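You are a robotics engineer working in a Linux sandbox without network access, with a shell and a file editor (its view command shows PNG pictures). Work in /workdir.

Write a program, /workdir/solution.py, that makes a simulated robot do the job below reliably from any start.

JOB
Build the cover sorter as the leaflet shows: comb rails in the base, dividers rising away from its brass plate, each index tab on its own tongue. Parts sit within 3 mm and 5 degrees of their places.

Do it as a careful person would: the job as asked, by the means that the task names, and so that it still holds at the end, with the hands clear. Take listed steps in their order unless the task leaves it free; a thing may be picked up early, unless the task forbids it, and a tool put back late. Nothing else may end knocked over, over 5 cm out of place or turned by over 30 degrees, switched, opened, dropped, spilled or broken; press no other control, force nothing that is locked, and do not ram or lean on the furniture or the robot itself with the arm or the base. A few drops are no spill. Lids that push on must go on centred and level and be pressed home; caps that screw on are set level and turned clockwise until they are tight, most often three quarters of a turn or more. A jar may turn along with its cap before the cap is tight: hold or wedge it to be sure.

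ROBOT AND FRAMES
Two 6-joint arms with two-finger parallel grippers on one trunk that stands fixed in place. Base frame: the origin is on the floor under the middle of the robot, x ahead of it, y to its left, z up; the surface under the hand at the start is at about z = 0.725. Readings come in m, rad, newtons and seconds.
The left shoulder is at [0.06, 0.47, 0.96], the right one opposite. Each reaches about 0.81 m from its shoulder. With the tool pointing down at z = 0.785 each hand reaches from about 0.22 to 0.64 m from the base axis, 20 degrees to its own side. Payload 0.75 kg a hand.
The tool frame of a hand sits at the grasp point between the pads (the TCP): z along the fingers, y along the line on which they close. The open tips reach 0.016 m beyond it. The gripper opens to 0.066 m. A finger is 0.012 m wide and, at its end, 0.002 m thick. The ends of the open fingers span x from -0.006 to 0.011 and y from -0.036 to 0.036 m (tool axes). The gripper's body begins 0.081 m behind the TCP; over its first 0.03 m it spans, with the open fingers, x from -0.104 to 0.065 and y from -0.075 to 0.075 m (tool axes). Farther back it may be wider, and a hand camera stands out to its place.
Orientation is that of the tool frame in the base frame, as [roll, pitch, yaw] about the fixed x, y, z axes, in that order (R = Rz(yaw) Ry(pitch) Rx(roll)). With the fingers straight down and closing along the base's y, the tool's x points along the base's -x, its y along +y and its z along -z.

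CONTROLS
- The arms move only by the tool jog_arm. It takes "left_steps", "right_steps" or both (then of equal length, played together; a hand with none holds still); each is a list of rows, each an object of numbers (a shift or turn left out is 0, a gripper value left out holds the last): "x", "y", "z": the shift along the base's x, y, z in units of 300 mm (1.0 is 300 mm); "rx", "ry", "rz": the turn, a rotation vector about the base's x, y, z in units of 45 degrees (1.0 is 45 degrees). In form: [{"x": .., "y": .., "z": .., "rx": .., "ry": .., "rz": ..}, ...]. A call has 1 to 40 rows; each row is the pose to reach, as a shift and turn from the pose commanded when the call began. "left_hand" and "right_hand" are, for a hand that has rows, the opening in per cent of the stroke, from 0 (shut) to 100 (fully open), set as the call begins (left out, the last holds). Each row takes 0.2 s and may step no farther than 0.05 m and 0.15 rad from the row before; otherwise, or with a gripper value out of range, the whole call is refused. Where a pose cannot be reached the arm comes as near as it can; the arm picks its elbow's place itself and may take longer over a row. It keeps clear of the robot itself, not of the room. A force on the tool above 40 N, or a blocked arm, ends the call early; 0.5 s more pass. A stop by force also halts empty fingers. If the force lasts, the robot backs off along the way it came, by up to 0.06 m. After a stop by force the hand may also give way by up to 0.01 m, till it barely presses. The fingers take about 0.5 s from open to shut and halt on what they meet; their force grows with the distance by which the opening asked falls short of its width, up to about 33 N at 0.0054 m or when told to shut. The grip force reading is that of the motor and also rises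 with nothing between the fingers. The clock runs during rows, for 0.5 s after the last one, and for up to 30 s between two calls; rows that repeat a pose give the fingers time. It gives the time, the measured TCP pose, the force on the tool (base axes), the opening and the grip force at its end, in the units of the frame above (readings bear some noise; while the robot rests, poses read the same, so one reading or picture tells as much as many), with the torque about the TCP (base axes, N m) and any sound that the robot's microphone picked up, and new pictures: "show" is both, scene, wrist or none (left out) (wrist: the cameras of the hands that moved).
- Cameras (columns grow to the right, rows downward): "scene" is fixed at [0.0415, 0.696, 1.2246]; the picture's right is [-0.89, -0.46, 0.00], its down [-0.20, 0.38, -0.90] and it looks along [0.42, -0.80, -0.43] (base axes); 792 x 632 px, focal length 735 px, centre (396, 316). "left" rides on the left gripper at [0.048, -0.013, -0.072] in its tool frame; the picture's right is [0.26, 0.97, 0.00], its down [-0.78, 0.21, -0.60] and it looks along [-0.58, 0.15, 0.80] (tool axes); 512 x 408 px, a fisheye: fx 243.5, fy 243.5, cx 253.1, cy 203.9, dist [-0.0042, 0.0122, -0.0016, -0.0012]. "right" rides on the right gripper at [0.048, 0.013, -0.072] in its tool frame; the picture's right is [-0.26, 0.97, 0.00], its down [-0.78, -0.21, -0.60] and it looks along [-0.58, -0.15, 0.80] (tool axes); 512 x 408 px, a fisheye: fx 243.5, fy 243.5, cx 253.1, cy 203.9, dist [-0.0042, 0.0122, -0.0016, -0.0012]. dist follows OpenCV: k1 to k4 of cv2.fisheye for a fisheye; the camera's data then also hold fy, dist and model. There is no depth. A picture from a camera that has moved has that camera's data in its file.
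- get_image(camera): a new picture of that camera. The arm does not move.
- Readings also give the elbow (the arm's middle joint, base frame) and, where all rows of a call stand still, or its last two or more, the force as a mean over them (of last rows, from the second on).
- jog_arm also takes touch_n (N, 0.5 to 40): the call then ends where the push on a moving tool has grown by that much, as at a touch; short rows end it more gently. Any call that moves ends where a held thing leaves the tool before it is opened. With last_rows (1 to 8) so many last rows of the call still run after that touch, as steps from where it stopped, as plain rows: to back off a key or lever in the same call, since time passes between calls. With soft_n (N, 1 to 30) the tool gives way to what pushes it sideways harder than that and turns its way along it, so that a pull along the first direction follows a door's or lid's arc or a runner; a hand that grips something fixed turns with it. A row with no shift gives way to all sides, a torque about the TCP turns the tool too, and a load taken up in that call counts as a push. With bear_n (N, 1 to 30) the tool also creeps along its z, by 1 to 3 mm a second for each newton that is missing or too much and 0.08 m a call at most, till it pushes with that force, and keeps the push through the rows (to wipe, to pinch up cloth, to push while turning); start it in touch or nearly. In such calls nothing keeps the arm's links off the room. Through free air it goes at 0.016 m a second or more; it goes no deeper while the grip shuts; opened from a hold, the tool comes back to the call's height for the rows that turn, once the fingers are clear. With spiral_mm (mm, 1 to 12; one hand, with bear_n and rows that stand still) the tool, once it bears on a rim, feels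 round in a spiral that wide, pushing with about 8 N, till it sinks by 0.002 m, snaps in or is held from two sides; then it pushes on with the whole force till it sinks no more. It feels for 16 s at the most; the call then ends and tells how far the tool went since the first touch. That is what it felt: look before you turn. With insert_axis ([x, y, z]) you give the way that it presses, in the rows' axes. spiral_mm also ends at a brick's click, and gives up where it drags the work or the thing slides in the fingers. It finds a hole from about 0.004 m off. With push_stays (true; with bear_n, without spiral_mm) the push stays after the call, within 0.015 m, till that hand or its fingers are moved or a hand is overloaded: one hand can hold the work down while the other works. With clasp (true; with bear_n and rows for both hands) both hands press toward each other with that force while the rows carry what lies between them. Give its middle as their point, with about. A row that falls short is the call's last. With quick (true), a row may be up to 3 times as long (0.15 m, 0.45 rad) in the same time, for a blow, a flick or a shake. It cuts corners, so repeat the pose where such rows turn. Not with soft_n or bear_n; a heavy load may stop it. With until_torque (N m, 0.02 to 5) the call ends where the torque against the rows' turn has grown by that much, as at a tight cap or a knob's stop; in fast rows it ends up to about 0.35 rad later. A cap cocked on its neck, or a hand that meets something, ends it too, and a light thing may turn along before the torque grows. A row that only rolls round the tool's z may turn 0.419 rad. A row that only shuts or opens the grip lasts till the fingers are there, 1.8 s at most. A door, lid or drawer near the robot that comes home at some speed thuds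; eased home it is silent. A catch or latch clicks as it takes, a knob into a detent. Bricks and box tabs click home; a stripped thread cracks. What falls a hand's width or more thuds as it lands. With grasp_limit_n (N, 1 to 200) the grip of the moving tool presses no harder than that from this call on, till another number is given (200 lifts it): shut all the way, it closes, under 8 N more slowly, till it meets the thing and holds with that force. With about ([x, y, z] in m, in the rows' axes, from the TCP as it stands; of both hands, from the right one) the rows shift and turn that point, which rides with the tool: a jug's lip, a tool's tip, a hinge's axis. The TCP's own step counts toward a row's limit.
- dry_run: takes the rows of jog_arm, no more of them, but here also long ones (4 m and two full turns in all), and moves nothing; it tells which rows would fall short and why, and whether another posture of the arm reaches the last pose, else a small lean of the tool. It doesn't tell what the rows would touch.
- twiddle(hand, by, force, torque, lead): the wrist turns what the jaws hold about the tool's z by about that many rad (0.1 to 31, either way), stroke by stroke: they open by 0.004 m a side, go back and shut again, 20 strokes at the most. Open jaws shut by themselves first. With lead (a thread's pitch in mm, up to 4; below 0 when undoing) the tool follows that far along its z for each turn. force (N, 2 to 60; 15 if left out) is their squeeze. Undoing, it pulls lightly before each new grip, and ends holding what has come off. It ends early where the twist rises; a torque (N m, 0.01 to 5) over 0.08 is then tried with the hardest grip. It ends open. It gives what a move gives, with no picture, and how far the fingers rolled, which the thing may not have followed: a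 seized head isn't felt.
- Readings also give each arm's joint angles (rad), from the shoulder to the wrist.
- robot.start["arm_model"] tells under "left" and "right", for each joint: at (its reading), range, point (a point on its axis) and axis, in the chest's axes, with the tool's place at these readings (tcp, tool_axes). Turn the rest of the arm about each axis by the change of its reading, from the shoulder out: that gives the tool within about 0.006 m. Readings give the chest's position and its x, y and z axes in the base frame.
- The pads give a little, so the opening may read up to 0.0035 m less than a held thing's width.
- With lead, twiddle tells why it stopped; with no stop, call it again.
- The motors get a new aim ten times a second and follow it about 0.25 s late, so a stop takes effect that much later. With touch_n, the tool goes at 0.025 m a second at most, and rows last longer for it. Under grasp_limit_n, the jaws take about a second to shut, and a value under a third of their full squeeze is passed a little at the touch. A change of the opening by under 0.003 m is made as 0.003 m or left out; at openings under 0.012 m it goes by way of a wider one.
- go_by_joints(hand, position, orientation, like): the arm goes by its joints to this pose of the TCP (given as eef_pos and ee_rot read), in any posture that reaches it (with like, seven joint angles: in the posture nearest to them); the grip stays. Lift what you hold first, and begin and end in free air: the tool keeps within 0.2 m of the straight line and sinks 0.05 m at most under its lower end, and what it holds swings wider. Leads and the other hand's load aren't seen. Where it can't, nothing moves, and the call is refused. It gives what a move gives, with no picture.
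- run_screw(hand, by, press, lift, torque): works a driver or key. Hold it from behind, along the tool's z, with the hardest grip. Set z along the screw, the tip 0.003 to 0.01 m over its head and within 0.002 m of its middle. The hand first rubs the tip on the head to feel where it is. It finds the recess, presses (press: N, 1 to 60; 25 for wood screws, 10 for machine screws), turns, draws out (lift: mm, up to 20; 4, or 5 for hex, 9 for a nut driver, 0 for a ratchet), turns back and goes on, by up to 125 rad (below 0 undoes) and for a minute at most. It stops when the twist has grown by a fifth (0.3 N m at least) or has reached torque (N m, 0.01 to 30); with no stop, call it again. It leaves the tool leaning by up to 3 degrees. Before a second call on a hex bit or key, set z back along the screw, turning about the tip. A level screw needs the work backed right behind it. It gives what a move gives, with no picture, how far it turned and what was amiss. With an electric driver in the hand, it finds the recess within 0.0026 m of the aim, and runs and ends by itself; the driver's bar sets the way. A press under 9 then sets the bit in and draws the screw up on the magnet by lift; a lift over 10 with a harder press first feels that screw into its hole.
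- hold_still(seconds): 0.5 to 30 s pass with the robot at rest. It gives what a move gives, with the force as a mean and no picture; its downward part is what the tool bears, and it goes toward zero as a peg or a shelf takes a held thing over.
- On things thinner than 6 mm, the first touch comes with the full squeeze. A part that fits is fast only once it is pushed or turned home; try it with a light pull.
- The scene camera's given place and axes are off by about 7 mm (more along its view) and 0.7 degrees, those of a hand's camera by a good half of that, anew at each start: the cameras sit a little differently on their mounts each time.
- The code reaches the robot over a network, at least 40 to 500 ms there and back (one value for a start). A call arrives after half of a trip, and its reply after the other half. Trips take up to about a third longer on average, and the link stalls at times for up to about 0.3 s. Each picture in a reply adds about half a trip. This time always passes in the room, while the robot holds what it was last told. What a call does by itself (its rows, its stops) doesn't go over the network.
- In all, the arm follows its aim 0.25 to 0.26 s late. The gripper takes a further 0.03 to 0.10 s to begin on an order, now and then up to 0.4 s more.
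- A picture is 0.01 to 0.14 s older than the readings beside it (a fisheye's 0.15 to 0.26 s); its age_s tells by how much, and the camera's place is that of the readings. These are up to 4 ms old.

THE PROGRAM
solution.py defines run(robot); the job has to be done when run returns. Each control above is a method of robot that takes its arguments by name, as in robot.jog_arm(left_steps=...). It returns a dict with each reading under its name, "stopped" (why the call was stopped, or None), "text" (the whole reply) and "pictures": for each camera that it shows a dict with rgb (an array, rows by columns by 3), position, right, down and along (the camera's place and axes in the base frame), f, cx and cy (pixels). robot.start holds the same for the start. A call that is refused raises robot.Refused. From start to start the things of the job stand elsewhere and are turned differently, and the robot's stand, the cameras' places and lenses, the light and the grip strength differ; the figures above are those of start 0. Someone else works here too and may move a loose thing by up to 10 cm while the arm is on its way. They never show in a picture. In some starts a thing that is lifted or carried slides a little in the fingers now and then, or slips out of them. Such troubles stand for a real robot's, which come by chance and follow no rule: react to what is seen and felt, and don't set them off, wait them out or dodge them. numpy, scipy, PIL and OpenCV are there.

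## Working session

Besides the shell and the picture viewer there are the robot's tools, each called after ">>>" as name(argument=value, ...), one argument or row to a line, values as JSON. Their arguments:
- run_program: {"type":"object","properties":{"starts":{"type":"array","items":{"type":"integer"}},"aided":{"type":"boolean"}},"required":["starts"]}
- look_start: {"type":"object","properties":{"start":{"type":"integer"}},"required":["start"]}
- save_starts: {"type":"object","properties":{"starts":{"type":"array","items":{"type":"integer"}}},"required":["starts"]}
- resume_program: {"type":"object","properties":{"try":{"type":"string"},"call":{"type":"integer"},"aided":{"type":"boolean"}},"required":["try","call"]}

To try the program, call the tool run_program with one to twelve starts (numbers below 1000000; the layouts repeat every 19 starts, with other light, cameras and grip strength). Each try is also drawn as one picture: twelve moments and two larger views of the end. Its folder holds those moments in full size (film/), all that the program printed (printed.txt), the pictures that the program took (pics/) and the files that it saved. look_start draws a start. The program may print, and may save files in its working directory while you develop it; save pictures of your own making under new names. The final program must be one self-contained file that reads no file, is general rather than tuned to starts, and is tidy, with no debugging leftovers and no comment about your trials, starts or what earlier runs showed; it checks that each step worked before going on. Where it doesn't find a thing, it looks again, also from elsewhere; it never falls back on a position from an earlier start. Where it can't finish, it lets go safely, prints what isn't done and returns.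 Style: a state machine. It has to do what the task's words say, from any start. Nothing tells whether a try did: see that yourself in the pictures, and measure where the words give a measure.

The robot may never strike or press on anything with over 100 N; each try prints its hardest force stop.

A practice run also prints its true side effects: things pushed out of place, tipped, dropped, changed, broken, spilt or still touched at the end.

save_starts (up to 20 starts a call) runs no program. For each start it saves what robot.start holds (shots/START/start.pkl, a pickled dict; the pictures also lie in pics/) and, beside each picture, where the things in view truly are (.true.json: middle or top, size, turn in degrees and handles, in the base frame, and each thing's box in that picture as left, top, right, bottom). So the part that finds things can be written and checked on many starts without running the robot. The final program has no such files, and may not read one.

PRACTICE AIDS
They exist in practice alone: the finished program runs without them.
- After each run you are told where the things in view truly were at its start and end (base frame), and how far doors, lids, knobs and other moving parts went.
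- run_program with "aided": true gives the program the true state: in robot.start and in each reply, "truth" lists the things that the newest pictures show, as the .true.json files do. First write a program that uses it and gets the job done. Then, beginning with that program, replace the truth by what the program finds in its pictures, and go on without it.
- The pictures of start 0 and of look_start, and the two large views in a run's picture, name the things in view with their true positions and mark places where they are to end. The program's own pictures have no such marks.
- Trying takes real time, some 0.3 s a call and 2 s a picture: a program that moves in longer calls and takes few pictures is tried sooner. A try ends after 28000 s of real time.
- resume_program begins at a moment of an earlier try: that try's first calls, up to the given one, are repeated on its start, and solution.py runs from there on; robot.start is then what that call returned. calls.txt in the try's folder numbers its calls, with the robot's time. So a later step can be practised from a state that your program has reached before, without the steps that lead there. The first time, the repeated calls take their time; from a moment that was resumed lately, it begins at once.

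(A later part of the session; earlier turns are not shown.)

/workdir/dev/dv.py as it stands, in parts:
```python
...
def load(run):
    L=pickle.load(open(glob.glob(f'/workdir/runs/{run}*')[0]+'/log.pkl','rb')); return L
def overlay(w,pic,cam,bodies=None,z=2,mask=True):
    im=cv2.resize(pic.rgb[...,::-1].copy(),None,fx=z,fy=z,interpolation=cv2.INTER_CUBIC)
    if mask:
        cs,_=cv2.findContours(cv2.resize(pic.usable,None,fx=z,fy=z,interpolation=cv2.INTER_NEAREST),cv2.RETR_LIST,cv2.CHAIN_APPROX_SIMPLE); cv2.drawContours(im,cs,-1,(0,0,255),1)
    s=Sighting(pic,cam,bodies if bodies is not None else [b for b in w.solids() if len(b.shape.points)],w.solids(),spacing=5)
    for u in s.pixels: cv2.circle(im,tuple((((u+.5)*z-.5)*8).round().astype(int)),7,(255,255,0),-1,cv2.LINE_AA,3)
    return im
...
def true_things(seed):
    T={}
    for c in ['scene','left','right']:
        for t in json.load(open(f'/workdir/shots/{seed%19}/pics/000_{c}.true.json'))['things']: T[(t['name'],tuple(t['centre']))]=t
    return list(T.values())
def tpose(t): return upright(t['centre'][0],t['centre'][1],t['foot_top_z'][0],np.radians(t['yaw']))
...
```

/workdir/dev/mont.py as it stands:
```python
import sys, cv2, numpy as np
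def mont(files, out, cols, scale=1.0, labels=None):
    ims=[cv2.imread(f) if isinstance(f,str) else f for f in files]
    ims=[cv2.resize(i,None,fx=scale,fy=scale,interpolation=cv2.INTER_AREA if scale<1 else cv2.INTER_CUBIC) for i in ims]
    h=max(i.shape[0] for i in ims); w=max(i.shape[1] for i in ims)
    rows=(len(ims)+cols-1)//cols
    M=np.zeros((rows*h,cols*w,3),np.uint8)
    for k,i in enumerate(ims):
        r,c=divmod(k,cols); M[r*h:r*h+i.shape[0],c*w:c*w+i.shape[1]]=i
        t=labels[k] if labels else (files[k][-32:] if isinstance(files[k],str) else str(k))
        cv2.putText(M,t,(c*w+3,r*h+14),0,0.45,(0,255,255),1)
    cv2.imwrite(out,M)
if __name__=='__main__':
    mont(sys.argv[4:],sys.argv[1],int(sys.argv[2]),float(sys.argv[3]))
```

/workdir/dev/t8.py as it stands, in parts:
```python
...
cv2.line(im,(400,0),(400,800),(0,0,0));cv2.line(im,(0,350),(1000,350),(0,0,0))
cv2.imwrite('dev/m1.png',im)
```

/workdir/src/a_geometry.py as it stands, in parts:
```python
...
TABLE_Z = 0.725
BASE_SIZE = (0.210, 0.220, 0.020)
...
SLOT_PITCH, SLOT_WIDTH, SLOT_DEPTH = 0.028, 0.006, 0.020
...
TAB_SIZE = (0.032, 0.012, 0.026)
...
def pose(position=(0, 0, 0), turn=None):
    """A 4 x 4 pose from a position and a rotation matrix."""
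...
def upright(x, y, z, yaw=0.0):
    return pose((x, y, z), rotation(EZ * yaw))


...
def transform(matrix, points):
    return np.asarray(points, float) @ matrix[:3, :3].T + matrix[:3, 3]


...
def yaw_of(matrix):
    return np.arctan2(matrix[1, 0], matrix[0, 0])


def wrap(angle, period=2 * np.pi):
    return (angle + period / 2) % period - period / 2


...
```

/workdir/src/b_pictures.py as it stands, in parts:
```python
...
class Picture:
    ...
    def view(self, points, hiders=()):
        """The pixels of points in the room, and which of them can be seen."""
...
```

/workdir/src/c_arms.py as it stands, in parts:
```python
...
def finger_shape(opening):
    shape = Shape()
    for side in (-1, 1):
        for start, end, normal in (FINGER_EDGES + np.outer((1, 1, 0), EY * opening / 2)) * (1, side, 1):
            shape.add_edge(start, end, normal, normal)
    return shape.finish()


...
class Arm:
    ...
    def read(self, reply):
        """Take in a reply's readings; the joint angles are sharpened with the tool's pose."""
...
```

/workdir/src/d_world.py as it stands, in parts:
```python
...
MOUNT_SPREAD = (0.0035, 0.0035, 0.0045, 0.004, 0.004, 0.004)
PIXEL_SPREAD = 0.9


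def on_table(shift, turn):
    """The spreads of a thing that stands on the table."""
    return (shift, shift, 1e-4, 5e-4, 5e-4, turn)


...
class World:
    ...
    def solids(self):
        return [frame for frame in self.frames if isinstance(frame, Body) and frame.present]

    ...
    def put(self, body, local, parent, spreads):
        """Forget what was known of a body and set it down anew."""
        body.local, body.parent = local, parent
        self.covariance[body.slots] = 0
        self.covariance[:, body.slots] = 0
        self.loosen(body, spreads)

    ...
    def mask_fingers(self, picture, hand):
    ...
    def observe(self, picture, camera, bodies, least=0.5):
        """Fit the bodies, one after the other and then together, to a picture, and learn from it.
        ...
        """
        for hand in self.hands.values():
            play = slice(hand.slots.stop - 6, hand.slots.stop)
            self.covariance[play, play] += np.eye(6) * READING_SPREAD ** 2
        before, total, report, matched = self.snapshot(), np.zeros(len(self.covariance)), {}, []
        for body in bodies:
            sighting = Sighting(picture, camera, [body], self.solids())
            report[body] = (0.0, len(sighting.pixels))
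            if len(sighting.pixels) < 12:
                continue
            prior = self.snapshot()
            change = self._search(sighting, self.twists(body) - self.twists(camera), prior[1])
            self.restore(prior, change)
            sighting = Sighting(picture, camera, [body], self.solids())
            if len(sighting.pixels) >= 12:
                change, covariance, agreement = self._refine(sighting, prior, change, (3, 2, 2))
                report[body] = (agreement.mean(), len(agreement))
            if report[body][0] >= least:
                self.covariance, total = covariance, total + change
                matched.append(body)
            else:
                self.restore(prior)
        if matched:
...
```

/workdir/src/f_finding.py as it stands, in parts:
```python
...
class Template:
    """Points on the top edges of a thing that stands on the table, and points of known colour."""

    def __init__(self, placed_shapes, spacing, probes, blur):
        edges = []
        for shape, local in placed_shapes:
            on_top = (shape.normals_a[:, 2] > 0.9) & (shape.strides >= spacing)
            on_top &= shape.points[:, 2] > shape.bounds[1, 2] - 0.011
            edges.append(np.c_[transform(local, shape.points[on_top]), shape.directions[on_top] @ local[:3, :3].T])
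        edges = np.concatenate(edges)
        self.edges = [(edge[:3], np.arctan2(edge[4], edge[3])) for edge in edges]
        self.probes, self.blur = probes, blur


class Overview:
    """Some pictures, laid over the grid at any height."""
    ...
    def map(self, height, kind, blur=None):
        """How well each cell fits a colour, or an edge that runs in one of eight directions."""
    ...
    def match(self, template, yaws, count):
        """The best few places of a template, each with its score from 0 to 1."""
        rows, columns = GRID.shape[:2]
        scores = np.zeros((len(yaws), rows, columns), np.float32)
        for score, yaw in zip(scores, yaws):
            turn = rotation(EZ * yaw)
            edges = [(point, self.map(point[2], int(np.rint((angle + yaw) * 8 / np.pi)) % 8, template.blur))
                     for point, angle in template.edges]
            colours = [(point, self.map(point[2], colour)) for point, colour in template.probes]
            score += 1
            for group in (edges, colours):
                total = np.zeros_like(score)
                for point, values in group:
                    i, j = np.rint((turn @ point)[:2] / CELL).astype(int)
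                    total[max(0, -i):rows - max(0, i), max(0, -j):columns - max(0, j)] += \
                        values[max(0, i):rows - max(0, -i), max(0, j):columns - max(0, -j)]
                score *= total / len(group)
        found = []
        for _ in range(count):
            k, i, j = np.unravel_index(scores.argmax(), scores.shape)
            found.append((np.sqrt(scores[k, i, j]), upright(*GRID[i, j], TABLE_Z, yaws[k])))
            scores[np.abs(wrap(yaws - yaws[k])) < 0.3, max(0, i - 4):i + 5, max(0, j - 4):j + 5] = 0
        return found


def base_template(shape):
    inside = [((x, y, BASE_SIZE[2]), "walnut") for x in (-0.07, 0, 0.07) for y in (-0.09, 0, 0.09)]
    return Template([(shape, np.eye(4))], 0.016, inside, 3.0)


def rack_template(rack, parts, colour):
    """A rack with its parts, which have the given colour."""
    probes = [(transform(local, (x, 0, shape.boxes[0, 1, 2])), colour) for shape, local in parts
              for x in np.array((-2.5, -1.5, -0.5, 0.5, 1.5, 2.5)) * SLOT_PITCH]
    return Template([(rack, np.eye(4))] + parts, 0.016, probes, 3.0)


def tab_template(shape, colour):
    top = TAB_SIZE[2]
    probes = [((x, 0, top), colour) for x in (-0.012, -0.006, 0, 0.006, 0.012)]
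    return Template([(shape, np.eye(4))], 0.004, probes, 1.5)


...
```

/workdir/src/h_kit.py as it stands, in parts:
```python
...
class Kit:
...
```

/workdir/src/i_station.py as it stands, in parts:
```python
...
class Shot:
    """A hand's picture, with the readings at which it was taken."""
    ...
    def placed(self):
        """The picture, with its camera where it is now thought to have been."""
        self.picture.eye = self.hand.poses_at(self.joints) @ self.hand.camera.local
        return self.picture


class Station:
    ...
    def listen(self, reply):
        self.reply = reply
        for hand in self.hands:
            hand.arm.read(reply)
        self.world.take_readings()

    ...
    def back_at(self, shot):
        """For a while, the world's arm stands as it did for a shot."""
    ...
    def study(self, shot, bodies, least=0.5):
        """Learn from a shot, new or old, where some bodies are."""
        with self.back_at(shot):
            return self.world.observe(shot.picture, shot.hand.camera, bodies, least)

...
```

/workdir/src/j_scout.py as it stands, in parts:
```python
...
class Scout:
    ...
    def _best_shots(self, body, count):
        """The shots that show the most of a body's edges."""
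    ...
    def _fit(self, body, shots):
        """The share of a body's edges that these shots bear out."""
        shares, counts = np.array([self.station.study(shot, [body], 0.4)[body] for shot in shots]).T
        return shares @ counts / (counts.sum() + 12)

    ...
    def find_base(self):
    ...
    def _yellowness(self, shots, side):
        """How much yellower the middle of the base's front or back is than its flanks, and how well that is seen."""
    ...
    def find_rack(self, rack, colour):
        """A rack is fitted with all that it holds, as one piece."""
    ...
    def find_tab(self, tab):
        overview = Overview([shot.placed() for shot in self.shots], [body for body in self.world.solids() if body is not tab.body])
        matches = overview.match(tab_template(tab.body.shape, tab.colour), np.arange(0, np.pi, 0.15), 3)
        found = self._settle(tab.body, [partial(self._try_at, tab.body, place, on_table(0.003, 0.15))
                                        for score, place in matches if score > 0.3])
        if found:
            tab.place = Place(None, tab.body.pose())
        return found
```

```bash
cd /workdir && cat > dev/t10.py <<'E'
exec(open('/workdir/dev/dv.py').read())
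class Fake:
    def __init__(s,start): s.start=start
def station_from_log(path,only=None):
    L=pickle.load(open(path,'rb')); st=Station(Fake(L[0][2])); kit=Kit(st.world); sc=Scout(st,kit); n=0
    for name,k,r in L[1:]:
        if 'refused' in r or 'left_eef_pos' not in r: continue
        st.listen(r)
        for h,d in r.get('pictures',{}).items():
            if h=='scene': continue
            n+=1
            if only and n not in only: continue
            hand=st.world.hands[h]; shot=Shot(hand,d); hand.fingers.shape=finger_shape(hand.arm.opening)
            st.world.observe(shot.picture,hand.camera,[hand.fingers]); st.world.mask_fingers(shot.picture,hand); sc.shots.append(shot)
    return st,kit,sc
def errs(seed,kit):
    T=true_things(seed); out={}
    def e(P,Q,per): return '%5.1f %5.1f %5.1f'%(*(1000*(P[:2,3]-Q[:2,3])),np.degrees(wrap(yaw_of(P)-yaw_of(Q),per)))
    out['base']=e(kit.base.pose(),tpose([t for t in T if 'base' in t['name']][0]),np.pi) if kit.base.present else 'MISSING'
    for rack,key,per in((kit.rail_rack,'rail',np.pi),(kit.divider_rack,'divider',2*np.pi)):
        R=[tpose(t) for t in T if key in t['name']]; c=np.mean([d[:3,3] for d in R],0)
        out[key]=e(rack.pose(),upright(c[0],c[1],TABLE_Z,yaw_of(R[0])),per) if rack.present else 'MISSING'
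    for tab in kit.tabs:
        t=[t for t in T if t['name'].startswith(tab.colour)]
        out[tab.colour]=(e(tab.body.pose(),tpose(t[0]),np.pi) if t else '?') if tab.body.present else 'MISSING'
    return out
if __name__=='__main__':
  for seed in [int(a) for a in sys.argv[1:]]:
    st,kit,sc=station_from_log(f'runs/008_start{seed}/log.pkl',(2,3,5,6,8,9,10,11,13)); t0=time.time(); ts=[]
    fits=[]; of=sc._fit
    def fit(b,s):
        v=of(b,s); fits.append(round(float(v),2)); return v
    sc._fit=fit
    def tick(): ts.append('%.0fs %s'%(time.time()-t0,fits[:])); fits.clear()
    sc.find_base(); tick()
    true=tpose([t for t in true_things(seed) if 'base' in t['name']][0]); side=-1 if abs(wrap(yaw_of(true)-yaw_of(kit.base.pose())))<1 else 1
    y=np.round([sc._yellowness(sc.shots,side),sc._yellowness(sc.shots,-side)],2).tolist()
    sc.find_rack(kit.rail_rack,'cherry'); tick(); sc.find_rack(kit.divider_rack,'plywood'); tick()
    for t in kit.tabs: sc.find_tab(t)
    tick(); print(seed,ts,'\n  brass',y,'\n  ',errs(seed,kit),flush=True)
E
export OMP_NUM_THREADS=1; (timeout 550 python dev/t10.py 1 3 5 7 9 10 > /tmp/a.txt 2>&1 & timeout 550 python dev/t10.py 11 13 14 16 17 18 > /tmp/b.txt 2>&1; wait); cat /tmp/a.txt /tmp/b.txt
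```

```text
1 ['4s [0.76, 0.74, 0.98, 0.98, 0.96]', '6s [0.87, 0.86, 0.63, 0.66, 0.63, 0.63, 0.63, 0.56]', '13s [0.87, 0.87, 0.87, 0.63, 0.47, 0.43, 0.38, 0.49]', '18s [0.56, 0.57, 0.0, 0.0, 0.0, 0.0, 0.57, 0.35, 0.26, 0.76, 0.71, 0.58, 0.86, 0.18, 0.23, 0.71, 0.71, 0.42]'] 
  brass [[0.05, 1.45], [0.0, 1.57]] 
   {'base': ' -1.5  -3.6  -0.3', 'rail': '  1.3  -2.5  -0.7', 'divider': ' -3.6  -3.6  -0.7', 'red': 'MISSING', 'orange': 'MISSING', 'yellow': 'MISSING', 'green': '  1.5  -4.9   1.2', 'blue': '  1.8  -1.0  -0.6', 'purple': '  3.4  -0.6  -2.3'}
3 ['4s [0.95, 0.94, 0.93, 0.82, 0.94]', '5s [0.81, 0.81, 0.66, 0.62, 0.81, 0.66, 0.66, 0.62]', '13s [0.95, 0.72, 0.9, 0.72, 0.68, 0.53, 0.47, 0.5]', '18s [0.47, 0.0, 0.34, 0.73, 0.54, 0.67, 0.58, 0.58, 0.35, 0.52, 0.11, 0.46, 0.73, 0.19, 0.65, 0.53, 0.24, 0.44]'] 
  brass [[0.0, 0.0], [0.01, 2.54]] 
   {'base': '  4.9  -3.7  -0.9', 'rail': '  4.6  -3.8  -0.9', 'divider': '  0.7  -4.2  -0.9', 'red': 'MISSING', 'orange': '  6.2  -3.5   4.7', 'yellow': 'MISSING', 'green': 'MISSING', 'blue': '  6.7  -2.2  -2.3', 'purple': 'MISSING'}
5 ['4s [0.92, 0.92, 0.88, 0.92, 0.92]', '6s [0.89, 0.89, 0.69, 0.69, 0.66, 0.66, 0.23, 0.25]', '13s [0.95, 0.88, 0.95, 0.66, 0.7, 0.61, 0.45, 0.47]', '18s [0.68, 0.67, 0.0, 0.62, 0.0, 0.0, 0.72, 0.72, 0.72, 0.71, 0.5, 0.67, 0.79, 0.78, 0.23, 0.79, 0.77, 0.3]'] 
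  brass [[0.16, 2.78], [0.0, 0.0]] 
   {'base': ' -1.3  -0.6  -0.2', 'rail': ' -1.1   0.4  -0.4', 'divider': ' -4.8  -1.6  -0.4', 'red': ' -1.4   0.2  -0.1', 'orange': 'MISSING', 'yellow': ' -1.5  -1.6   2.0', 'green': ' -0.1  -1.8  -0.8', 'blue': '  1.0  -0.4  -1.2', 'purple': ' -0.6  -1.7   0.3'}
7 ['3s [0.92, 0.92, 0.92, 0.92, 0.92]', '5s [0.83, 0.83, 0.63, 0.6, 0.63, 0.6, 0.52, 0.52]', '11s [0.96, 0.96, 0.69, 0.66, 0.63, 0.6, 0.47, 0.58]', '17s [0.51, 0.51, 0.44, 0.52, 0.52, 0.0, 0.8, 0.41, 0.38, 0.73, 0.78, 0.67, 0.71, 0.48, 0.2, 0.75, 0.67, 0.53]'] 
  brass [[0.15, 2.35], [0.0, 0.0]] 
   {'base': '  6.9   0.7   0.6', 'rail': '  4.4   1.3   0.6', 'divider': '  6.2   1.1   0.5', 'red': 'MISSING', 'orange': 'MISSING', 'yellow': '  4.6   3.5   0.2', 'green': '  6.4  -0.2   2.3', 'blue': '  4.1   1.4   1.1', 'purple': '  3.5   1.6   0.9'}
9 ['4s [0.95, 0.94, 0.94, 0.94, 0.94]', '6s [0.82, 0.83, 0.6, 0.6, 0.66, 0.67, 0.66, 0.66]', '13s [0.96, 0.96, 0.96, 0.64, 0.71, 0.6, 0.57, 0.61]', '19s [0.73, 0.43, 0.68, 0.59, 0.59, 0.0, 0.74, 0.76, 0.0, 0.29, 0.12, 0.15, 0.53, 0.29, 0.0, 0.73, 0.76, 0.36]'] 
  brass [[0.22, 2.53], [0.0, 0.0]] 
   {'base': '  0.7  -1.8   0.0', 'rail': '  0.6  -1.3  -0.2', 'divider': ' -1.0  -2.5  -0.6', 'red': '  1.4  -0.1   1.4', 'orange': 'MISSING', 'yellow': ' -0.1  -1.9   1.3', 'green': 'MISSING', 'blue': 'MISSING', 'purple': '  0.3  -1.0   5.5'}
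10 ['4s [0.9, 0.92, 0.9, 0.9, 0.91]', '6s [0.86, 0.86, 0.61, 0.62, 0.65, 0.65, 0.45, 0.56]', '13s [0.95, 0.95, 0.64, 0.86, 0.67, 0.62, 0.56, 0.43]', '19s [0.54, 0.64, 0.0, 0.0, 0.0, 0.0, 0.66, 0.61, 0.33, 0.67, 0.65, 0.58, 0.76, 0.29, 0.41, 0.75, 0.38, 0.0]'] 
  brass [[0.16, 1.05], [-0.04, 2.33]] 
   {'base': '  0.6   2.2   0.3', 'rail': ' -0.4   2.6  -0.2', 'divider': '  0.1   2.3  -0.1', 'red': ' -1.3   2.6  12.5', 'orange': 'MISSING', 'yellow': '  0.0   2.1  -0.8', 'green': ' -0.1   2.7   0.4', 'blue': '  0.1   2.6   0.5', 'purple': ' -0.0   3.0   0.4'}
11 ['4s [0.96, 0.96, 0.96, 0.95, 0.96]', '6s [0.88, 0.89, 0.68, 0.66, 0.68, 0.63, 0.55, 0.55]', '13s [0.95, 0.95, 0.64, 0.68, 0.67, 0.4, 0.37, 0.4]', '19s [0.59, 0.55, 0.46, 0.0, 0.0, 0.0, 0.73, 0.71, 0.39, 0.7, 0.46, 0.0, 0.58, 0.58, 0.32, 0.74, 0.48, 0.0]'] 
  brass [[0.23, 2.31], [0.01, 1.32]] 
   {'base': ' -3.2  -1.0   0.6', 'rail': ' -4.0  -0.6   0.5', 'divider': ' -2.6  -3.5   0.4', 'red': 'MISSING', 'orange': 'MISSING', 'yellow': ' -2.5  -0.6   1.1', 'green': ' -3.4   0.0  -0.1', 'blue': 'MISSING', 'purple': ' -4.2  -1.0  -0.5'}
13 ['4s [0.92, 0.93, 0.93, 0.94, 0.92]', '6s [0.84, 0.84, 0.63, 0.63, 0.67, 0.67, 0.63, 0.63]', '13s [0.9, 0.9, 0.63, 0.84, 0.5, 0.52, 0.41, 0.47]', '20s [0.7, 0.56, 0.6, 0.0, 0.0, 0.0, 0.67, 0.38, 0.52, 0.55, 0.73, 0.73, 0.59, 0.52, 0.41, 0.71, 0.7, 0.0]'] 
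  brass [[0.17, 2.53], [0.0, 0.0]] 
   {'base': '  5.1  -1.2   0.3', 'rail': '  5.6  -0.6  -0.4', 'divider': '  3.6  -1.6  -0.5', 'red': '  5.1  -1.9  -1.8', 'orange': 'MISSING', 'yellow': '  6.4   0.1  -0.5', 'green': '  5.8  -0.8   0.5', 'blue': 'MISSING', 'purple': '  5.3  -0.3  -0.0'}
14 ['4s [0.94, 0.92, 0.94, 0.94, 0.93]', '6s [0.84, 0.84, 0.61, 0.84, 0.78, 0.61, 0.61, 0.61]', '13s [0.86, 0.7, 0.5, 0.87, 0.5, 0.39, 0.55, 0.56]', '18s [0.75, 0.75, 0.33, 0.75, 0.45, 0.0, 0.76, 0.72, 0.0, 0.79, 0.78, 0.4, 0.8, 0.52, 0.29, 0.77, 0.31, 0.51]'] 
  brass [[0.14, 1.47], [-0.01, 0.98]] 
   {'base': '  2.2   0.1   0.0', 'rail': '  2.2   1.4  -0.0', 'divider': '  2.0  -0.6   0.1', 'red': '  3.3   1.2   0.5', 'orange': '  4.0   0.5  -0.4', 'yellow': '  2.9   0.7   1.1', 'green': '  3.9   1.4  -0.6', 'blue': '  3.8   0.2  -0.2', 'purple': '  2.8   1.4  -0.7'}
16 ['3s [0.9, 0.9, 0.97, 0.97, 0.85]', '5s [0.87, 0.86, 0.66, 0.67, 0.67, 0.65, 0.66, 0.57]', '11s [0.95, 0.69, 0.95, 0.62, 0.65, 0.59, 0.56, 0.42]', '17s [0.77, 0.76, 0.15, 0.76, 0.0, 0.0, 0.75, 0.68, 0.0, 0.54, 0.56, 0.34, 0.39, 0.36, 0.34, 0.77, 0.8, 0.41]'] 
  brass [[0.24, 2.32], [0.0, 1.11]] 
   {'base': '  0.9   4.7   1.7', 'rail': ' -4.9   5.3   1.1', 'divider': '  6.4   6.3   1.5', 'red': ' -5.9   7.1   0.7', 'orange': ' -8.3   5.9   1.3', 'yellow': '  1.5   8.6   0.8', 'green': 'MISSING', 'blue': 'MISSING', 'purple': ' -3.6   3.4   2.6'}
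17 ['4s [0.94, 0.94, 0.94, 0.94, 0.94]', '6s [0.85, 0.84, 0.63, 0.63, 0.62, 0.61, 0.51, 0.52]', '13s [0.89, 0.89, 0.64, 0.47, 0.55, 0.4, 0.48, 0.89]', '20s [0.66, 0.59, 0.45, 0.75, 0.0, 0.0, 0.76, 0.79, 0.41, 0.54, 0.25, 0.31, 0.75, 0.75, 0.26, 0.73, 0.73, 0.39]'] 
  brass [[0.15, 1.27], [-0.0, 2.74]] 
   {'base': '  1.1   1.7   0.2', 'rail': '  0.9   1.3   0.3', 'divider': ' -0.1   1.3   0.3', 'red': '  0.9   1.3  -0.2', 'orange': '  0.8   0.9  -1.3', 'yellow': ' -0.8   1.0   2.1', 'green': 'MISSING', 'blue': '  0.1   1.2   0.2', 'purple': ' -0.4   1.2   6.9'}
18 ['4s [0.92, 0.92, 0.92, 0.92, 0.86]', '6s [0.88, 0.89, 0.64, 0.65, 0.71, 0.71, 0.65, 0.7]', '13s [0.94, 0.87, 0.94, 0.65, 0.38, 0.47, 0.53, 0.47]', '19s [0.76, 0.76, 0.0, 0.0, 0.0, 0.0, 0.57, 0.56, 0.74, 0.73, 0.48, 0.62, 0.78, 0.79, 0.22, 0.73, 0.73, 0.39]'] 
  brass [[0.23, 1.98], [0.0, 0.0]] 
   {'base': ' -3.8   2.8   1.1', 'rail': ' -7.1   4.2   0.5', 'divider': ' -1.7   2.9   0.8', 'red': ' -8.2   5.2  -0.4', 'orange': 'MISSING', 'yellow': ' -7.9   7.2  -4.3', 'green': ' -7.6   6.2   1.9', 'blue': '-10.5   4.3  -0.1', 'purple': ' -6.7   1.4   0.6'}
```

```bash
cd /workdir && cat > dev/t11.py <<'E'
__name__='x'
exec(open('/workdir/dev/t10.py').read())
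rows=[]
for seed in [int(a) for a in sys.argv[1:]]:
    st,kit,sc=station_from_log(f'runs/008_start{seed}/log.pkl',(2,3,5,6,8,9,10,11,13))
    sc.find_base(); sc.find_rack(kit.rail_rack,'cherry'); w=st.world
    T=true_things(seed); R=[tpose(t) for t in T if 'rail' in t['name']]; off=kit.rail_rack.pose()[:2,3]-np.mean([d[:2,3] for d in R],0)
    row=[]
    for tab in kit.tabs:
        P=tpose([t for t in T if t['name'].startswith(tab.colour)][0]); P[:2,3]+=off
        O=Overview([s.placed() for s in sc.shots],[b for b in w.solids() if b is not tab.body])
        m=O.match(tab_template(tab.body.shape,tab.colour),np.arange(0,np.pi,.15),3)
        print(seed,tab.colour,[(round(float(s),2),int(1000*np.linalg.norm(M[:2,3]-P[:2,3]))) for s,M in m])
        w.put(tab.body,P,None,on_table(.003,.05)); tab.body.present=True
        for shot in sc._best_shots(tab.body,2):
            r=st.study(shot,[tab.body],.3)
            with st.back_at(shot):
                im=overlay(w,shot.picture,shot.hand.camera,[tab.body],z=4,mask=True); u=shot.placed().view(transform(tab.body.pose(),[(0,0,.013)]))[0][0]*4
            im=cv2.getRectSubPix(im,(160,160),tuple(map(float,u))); cv2.putText(im,'%.2f/%d'%r[tab.body],(2,14),0,.5,(255,255,255)); row.append(im)
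    rows.append(np.hstack(row))
cv2.imwrite('dev/m1.png',np.vstack(rows))
E
export OMP_NUM_THREADS=1; python dev/t11.py 1 3 9 11 16
```

```text
1 red [(0.86, 1), (0.7, 1), (0.46, 74)]
1 orange [(0.82, 797), (0.79, 2), (0.79, 770)]
1 yellow [(0.76, 2), (0.6, 3), (0.51, 17)]
1 green [(0.91, 0), (0.69, 5), (0.67, 3)]
1 blue [(0.84, 1), (0.64, 369), (0.63, 369)]
1 purple [(0.88, 2), (0.71, 1), (0.6, 13)]
3 red [(0.84, 2), (0.55, 13), (0.52, 13)]
3 orange [(0.87, 2), (0.82, 20), (0.81, 2)]
3 yellow [(0.89, 0), (0.66, 12), (0.64, 14)]
3 green [(0.88, 2), (0.57, 19), (0.56, 2)]
3 blue [(0.86, 1), (0.56, 13), (0.48, 7)]
3 purple [(0.9, 1), (0.58, 2), (0.51, 15)]
9 red [(0.88, 1), (0.58, 2), (0.57, 15)]
9 orange [(0.89, 2), (0.84, 2), (0.64, 626)]
9 yellow [(0.8, 2), (0.66, 4), (0.49, 191)]
9 green [(0.93, 3), (0.79, 22), (0.75, 3)]
9 blue [(0.87, 1), (0.78, 373), (0.78, 374)]
9 purple [(0.91, 2), (0.73, 4), (0.56, 5)]
11 red [(0.87, 1), (0.67, 3), (0.52, 4)]
11 orange [(0.76, 526), (0.69, 479), (0.67, 511)]
11 yellow [(0.72, 1), (0.65, 3), (0.53, 5)]
11 green [(0.92, 0), (0.58, 15), (0.57, 16)]
11 blue [(0.89, 1), (0.74, 1), (0.73, 376)]
11 purple [(0.9, 0), (0.52, 2), (0.47, 123)]
16 red [(0.88, 1), (0.63, 1), (0.57, 562)]
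16 orange [(0.84, 5), (0.66, 776), (0.63, 762)]
16 yellow [(0.81, 5), (0.55, 2), (0.48, 344)]
16 green [(0.87, 2), (0.77, 2), (0.6, 4)]
16 blue [(0.92, 4), (0.76, 15), (0.71, 152)]
16 purple [(0.87, 3), (0.62, 3), (0.5, 12)]
```

View /workdir/dev/m1.png

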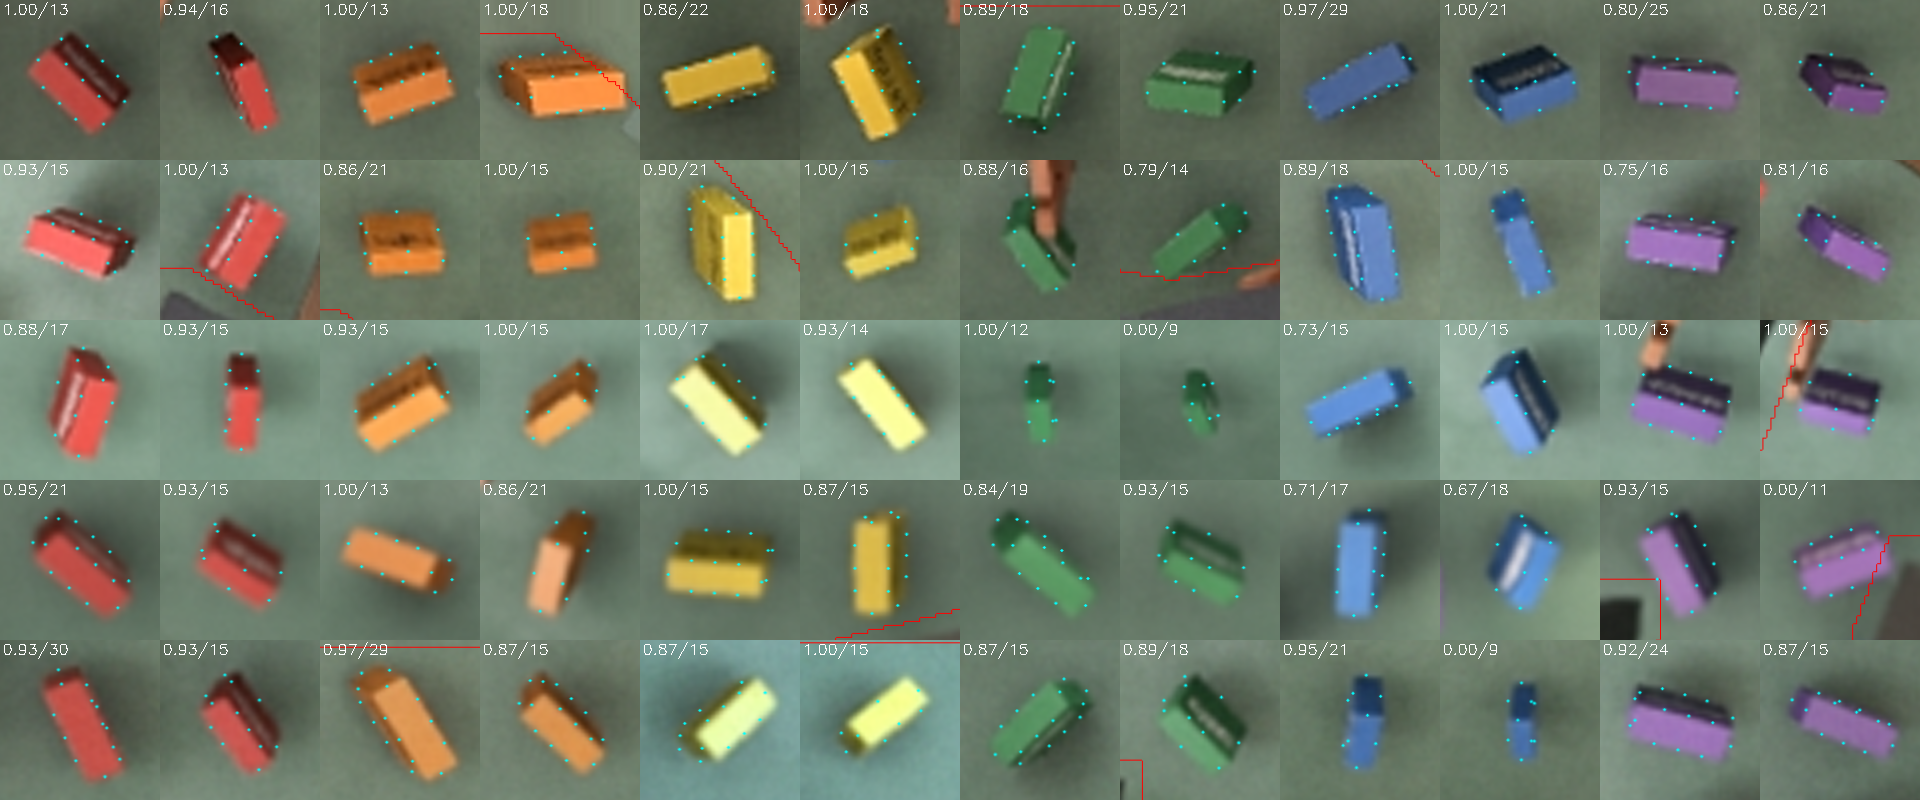

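```bash
cd /workdir && python - <<'E'
def sub(p,a,b,n=1):
    s=open(p).read(); assert s.count(a)>=1,(p,a); open(p,'w').write(s.replace(a,b))
f='src/f_finding.py'
sub(f,'''on the table, and points of known colour."""''','''on the table, and groups of points of known colour."""''')
sub(f,'''            colours = [(point, self.map(point[2], colour)) for point, colour in template.probes]
            score += 1
            for group in (edges, colours):''','''            colours = [[(point, self.map(point[2], colour)) for point in points] for colour, points in template.probes.items()]
            score += 1
            for group in [edges] + colours:''')
sub(f,"found.append((np.sqrt(scores[k, i, j]),","found.append((scores[k, i, j] ** (1 / (1 + len(template.probes))),")
sub(f,'''    inside = [((x, y, BASE_SIZE[2]), "walnut") for x in (-0.07, 0, 0.07) for y in (-0.09, 0, 0.09)]
    return Template([(shape, np.eye(4))], 0.016, inside, 3.0)''','''    inside = [(x, y, BASE_SIZE[2]) for x in (-0.07, 0, 0.07) for y in (-0.09, 0, 0.09)]
    return Template([(shape, np.eye(4))], 0.016, {"walnut": inside}, 3.0)''')
sub(f,'''    probes = [(transform(local, (x, 0, shape.boxes[0, 1, 2])), colour) for shape, local in parts
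              for x in np.array((-2.5, -1.5, -0.5, 0.5, 1.5, 2.5)) * SLOT_PITCH]
    return Template([(rack, np.eye(4))] + parts, 0.016, probes, 3.0)''','''    tops = [transform(local, (x, 0, shape.boxes[0, 1, 2])) for shape, local in parts for x in (np.arange(6) - 2.5) * SLOT_PITCH]
    return Template([(rack, np.eye(4))] + parts, 0.016, {colour: tops}, 3.0)''')
sub(f,'''    top = TAB_SIZE[2]
    probes = [((x, 0, top), colour) for x in (-0.012, -0.006, 0, 0.006, 0.012)]
    return Template([(shape, np.eye(4))], 0.004, probes, 1.5)''','''    top = [(x, 0, TAB_SIZE[2]) for x in (-0.012, -0.006, 0, 0.006, 0.012)]
    around = [(0.03 * np.cos(angle), 0.022 * np.sin(angle), 0) for angle in np.arange(8) * np.pi / 4]
    return Template([(shape, np.eye(4))], 0.004, {colour: top, "table": around}, 1.5)''')
sub('src/j_scout.py',"(counts.sum() + 12)","(counts.sum() + 4)")
sub('src/j_scout.py',"np.arange(0, np.pi, 0.15), 3)","np.arange(0, np.pi, 0.15), 4)")
sub('src/d_world.py',"len(sighting.pixels) < 12","len(sighting.pixels) < FEWEST_POINTS")
sub('src/d_world.py',"len(sighting.pixels) >= 12","len(sighting.pixels) >= FEWEST_POINTS")
sub('src/d_world.py',"PIXEL_SPREAD = 0.9\n","PIXEL_SPREAD = 0.9\nFEWEST_POINTS = 9\n")
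E
export OMP_NUM_THREADS=1; python dev/t11.py 1 3 9 11 16 | paste - - - ; (timeout 550 python dev/t10.py 1 3 5 7 9 10 > /tmp/a.txt 2>&1 & timeout 550 python dev/t10.py 11 13 14 16 17 18 > /tmp/b.txt 2>&1; wait); cat /tmp/a.txt /tmp/b.txt | grep -v brass | sed -e "s/.*'[12][0-9]s \[/[/" -e "s/{'base.*'red'/red/"
```

```text
1 red [(0.85, 1), (0.82, 1), (0.55, 12)]	1 orange [(0.8, 2), (0.69, 2), (0.64, 13)]	1 yellow [(0.79, 2), (0.65, 0), (0.57, 17)]
1 green [(0.89, 0), (0.75, 3), (0.7, 7)]	1 blue [(0.84, 1), (0.63, 314), (0.62, 312)]	1 purple [(0.86, 2), (0.76, 1), (0.67, 13)]
3 red [(0.82, 2), (0.6, 13), (0.58, 13)]	3 orange [(0.83, 20), (0.83, 2), (0.79, 2)]	3 yellow [(0.85, 0), (0.67, 12), (0.66, 14)]
3 green [(0.85, 2), (0.69, 2), (0.66, 17)]	3 blue [(0.84, 1), (0.61, 13), (0.55, 7)]	3 purple [(0.87, 2), (0.66, 2), (0.65, 12)]
9 red [(0.87, 1), (0.64, 2), (0.63, 15)]	9 orange [(0.87, 0), (0.8, 2), (0.66, 15)]	9 yellow [(0.83, 2), (0.72, 1), (0.52, 226)]
9 green [(0.88, 3), (0.8, 22), (0.77, 3)]	9 blue [(0.87, 1), (0.8, 374), (0.75, 374)]	9 purple [(0.89, 2), (0.76, 4), (0.64, 2)]
11 red [(0.85, 1), (0.73, 3), (0.57, 16)]	11 orange [(0.71, 1), (0.68, 1), (0.55, 15)]	11 yellow [(0.74, 1), (0.69, 1), (0.62, 4)]
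11 green [(0.9, 0), (0.66, 15), (0.64, 16)]	11 blue [(0.88, 1), (0.78, 1), (0.69, 312)]	11 purple [(0.88, 0), (0.61, 2), (0.55, 12)]
16 red [(0.88, 1), (0.7, 1), (0.51, 167)]	16 orange [(0.82, 5), (0.76, 7), (0.57, 12)]	16 yellow [(0.83, 5), (0.63, 2), (0.54, 10)]
16 green [(0.85, 2), (0.8, 2), (0.67, 4)]	16 blue [(0.88, 4), (0.79, 15), (0.67, 166)]	16 purple [(0.87, 3), (0.74, 3), (0.56, 18)]
[0.88, 0.89, 0.5, 0.29, 0.9, 0.88, 0.84, 0.9, 0.87, 0.57, 0.55, 0.37, 0.85, 0.73, 0.4, 0.85, 0.95, 0.89, 0.41, 0.44, 0.83, 0.78, 0.48, 0.68]'] 
   red: '  0.9  -3.9   2.9', 'orange': '  4.0  -4.5   0.1', 'yellow': '  1.3  -6.2  -0.6', 'green': ' -0.0  -7.0   2.3', 'blue': '  0.9  -2.6  -0.8', 'purple': '  2.7  -2.5  -1.6'}
[0.87, 0.53, 0.67, 0.0, 0.56, 0.82, 0.68, 0.53, 0.87, 0.67, 0.84, 0.38, 0.78, 0.47, 0.61, 0.45, 0.87, 0.74, 0.87, 0.0, 0.66, 0.26, 0.49, 0.54]'] 
   red: '  4.6  -4.3  -0.1', 'orange': '  8.1  -6.1  -0.2', 'yellow': '  8.2  -4.3   1.2', 'green': '  6.4  -7.0  -3.4', 'blue': '  7.3  -6.5  -2.2', 'purple': '  6.0  -3.9  -1.6'}
[0.76, 0.77, 0.0, 0.67, 0.91, 0.0, 0.68, 0.0, 0.81, 0.83, 0.83, 0.37, 0.83, 0.57, 0.79, 0.6, 0.88, 0.87, 0.5, 0.61, 0.9, 0.51, 0.0, 0.77]'] 
   red: '  0.1   0.3  -2.8', 'orange': '  1.8   1.6  -0.3', 'yellow': '  2.0  -1.1  -0.9', 'green': '  2.1  -1.4  -0.8', 'blue': '  2.5   0.6  -0.7', 'purple': '  1.5  -1.4  -0.9'}
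[0.74, 0.79, 0.7, 0.64, 0.88, 0.86, 0.49, 0.47, 0.9, 0.37, 0.92, 0.38, 0.83, 0.78, 0.7, 0.86, 0.82, 0.73, 0.39, 0.34, 0.89, 0.63, 0.71, 0.8]'] 
   red: '  4.1   2.2   3.0', 'orange': '  4.9   2.0   0.9', 'yellow': '  5.1   1.8  -2.4', 'green': '  7.5  -2.7   0.5', 'blue': '  4.9  -0.0   1.1', 'purple': '  3.6   0.1   0.8'}
[0.85, 0.5, 0.8, 0.0, 0.71, 0.71, 0.3, 0.56, 0.88, 0.88, 0.0, 0.0, 0.77, 0.34, 0.65, 0.26, 0.84, 0.23, 0.2, 0.29, 0.86, 0.85, 0.42, 0.26]'] 
   red: '  1.8  -0.1   1.4', 'orange': '  1.9  -1.4   0.4', 'yellow': '  0.6  -2.2  -0.3', 'green': '  2.8  -2.8  -5.8', 'blue': '  1.5  -1.9  -0.8', 'purple': '  1.8  -1.4  -0.3'}
[0.84, 0.75, 0.0, 0.58, 0.79, 0.0, 0.0, 0.0, 0.93, 0.94, 0.42, 0.0, 0.77, 0.73, 0.36, 0.28, 0.85, 0.83, 0.43, 0.31, 0.84, 0.41, 0.85, 0.0]'] 
   red: ' -1.4   1.5  -0.2', 'orange': ' -1.3   3.4   0.5', 'yellow': ' -0.9   2.0   0.6', 'green': ' -0.7   2.3   0.5', 'blue': ' -0.4   2.2   0.4', 'purple': ' -1.0   2.6   2.8'}
[0.88, 0.8, 0.44, 0.51, 0.83, 0.83, 0.0, 0.44, 0.83, 0.83, 0.44, 0.0, 0.81, 0.5, 0.73, 0.0, 0.69, 0.67, 0.31, 0.5, 0.87, 0.85, 0.0, 0.45]'] 
   red: ' -3.7  -1.2  -0.4', 'orange': ' -3.2  -1.0  -2.2', 'yellow': ' -2.5  -0.9  -2.6', 'green': ' -3.2  -0.6  -0.0', 'blue': ' -4.3  -1.0  -1.5', 'purple': ' -4.1  -1.2   0.3'}
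[0.8, 0.69, 0.64, 0.82, 0.86, 0.0, 0.86, 0.0, 0.78, 0.42, 0.59, 0.0, 0.81, 0.84, 0.83, 0.84, 0.89, 0.58, 0.78, 0.78, 0.77, 0.79, 0.0, 0.0]'] 
   red: ' -0.0  -0.9  -3.2', 'orange': '  3.4  -0.9  -3.8', 'yellow': '  4.0  -0.2  -0.6', 'green': '  3.8  -0.9   0.5', 'blue': '  3.4  -0.7  -0.1', 'purple': '  3.6   0.4  -1.5'}
[0.88, 0.88, 0.39, 0.34, 0.87, 0.53, 0.88, 0.81, 0.88, 0.84, 0.84, 0.0, 0.91, 0.9, 0.56, 0.35, 0.91, 0.75, 0.45, 0.3, 0.88, 0.38, 0.79, 0.47]'] 
   red: '  1.7   1.4   0.5', 'orange': ' -0.3   0.8  -0.9', 'yellow': '  1.0   0.8   0.9', 'green': '  1.6   1.4  -0.6', 'blue': '  2.1   0.3   0.0', 'purple': '  1.2   1.4  -0.7'}
[0.87, 0.86, 0.0, 0.22, 0.84, 0.47, 0.57, 0.43, 0.88, 0.76, 0.34, 0.34, 0.83, 0.69, 0.48, 0.25, 0.86, 0.35, 0.45, 0.42, 0.88, 0.88, 0.44, 0.48]'] 
   red: ' -6.5   7.3   0.7', 'orange': ' -8.9   6.1   1.4', 'yellow': '  1.1   8.8   0.8', 'green': ' -6.3   9.3   0.7', 'blue': ' -9.7  10.4   1.0', 'purple': ' -3.9   4.1   0.6'}
[0.77, 0.69, 0.52, 0.47, 0.87, 0.0, 0.0, 0.82, 0.89, 0.5, 0.47, 0.0, 0.8, 0.56, 0.44, 0.44, 0.88, 0.88, 0.44, 0.49, 0.86, 0.81, 0.39, 0.53]'] 
   red: '  1.2   1.5  -0.2', 'orange': '  1.2   1.3  -1.3', 'yellow': '  0.0   1.5  -0.0', 'green': '  1.3   2.7   0.2', 'blue': '  0.4   1.5   0.2', 'purple': '  0.1   1.8   1.4'}
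[0.89, 0.89, 0.32, 0.0, 0.86, 0.0, 0.36, 0.37, 0.24, 0.85, 0.86, 0.34, 0.85, 0.76, 0.7, 0.45, 0.88, 0.91, 0.4, 0.35, 0.85, 0.85, 0.77, 0.49]'] 
   red: ' -8.1   4.8  -0.4', 'orange': ' -8.5   3.7   0.2', 'yellow': ' -7.6   6.4  -4.1', 'green': ' -7.5   5.7   1.9', 'blue': ' -9.8   4.1  -0.5', 'purple': ' -6.7   1.1   0.6'}
```

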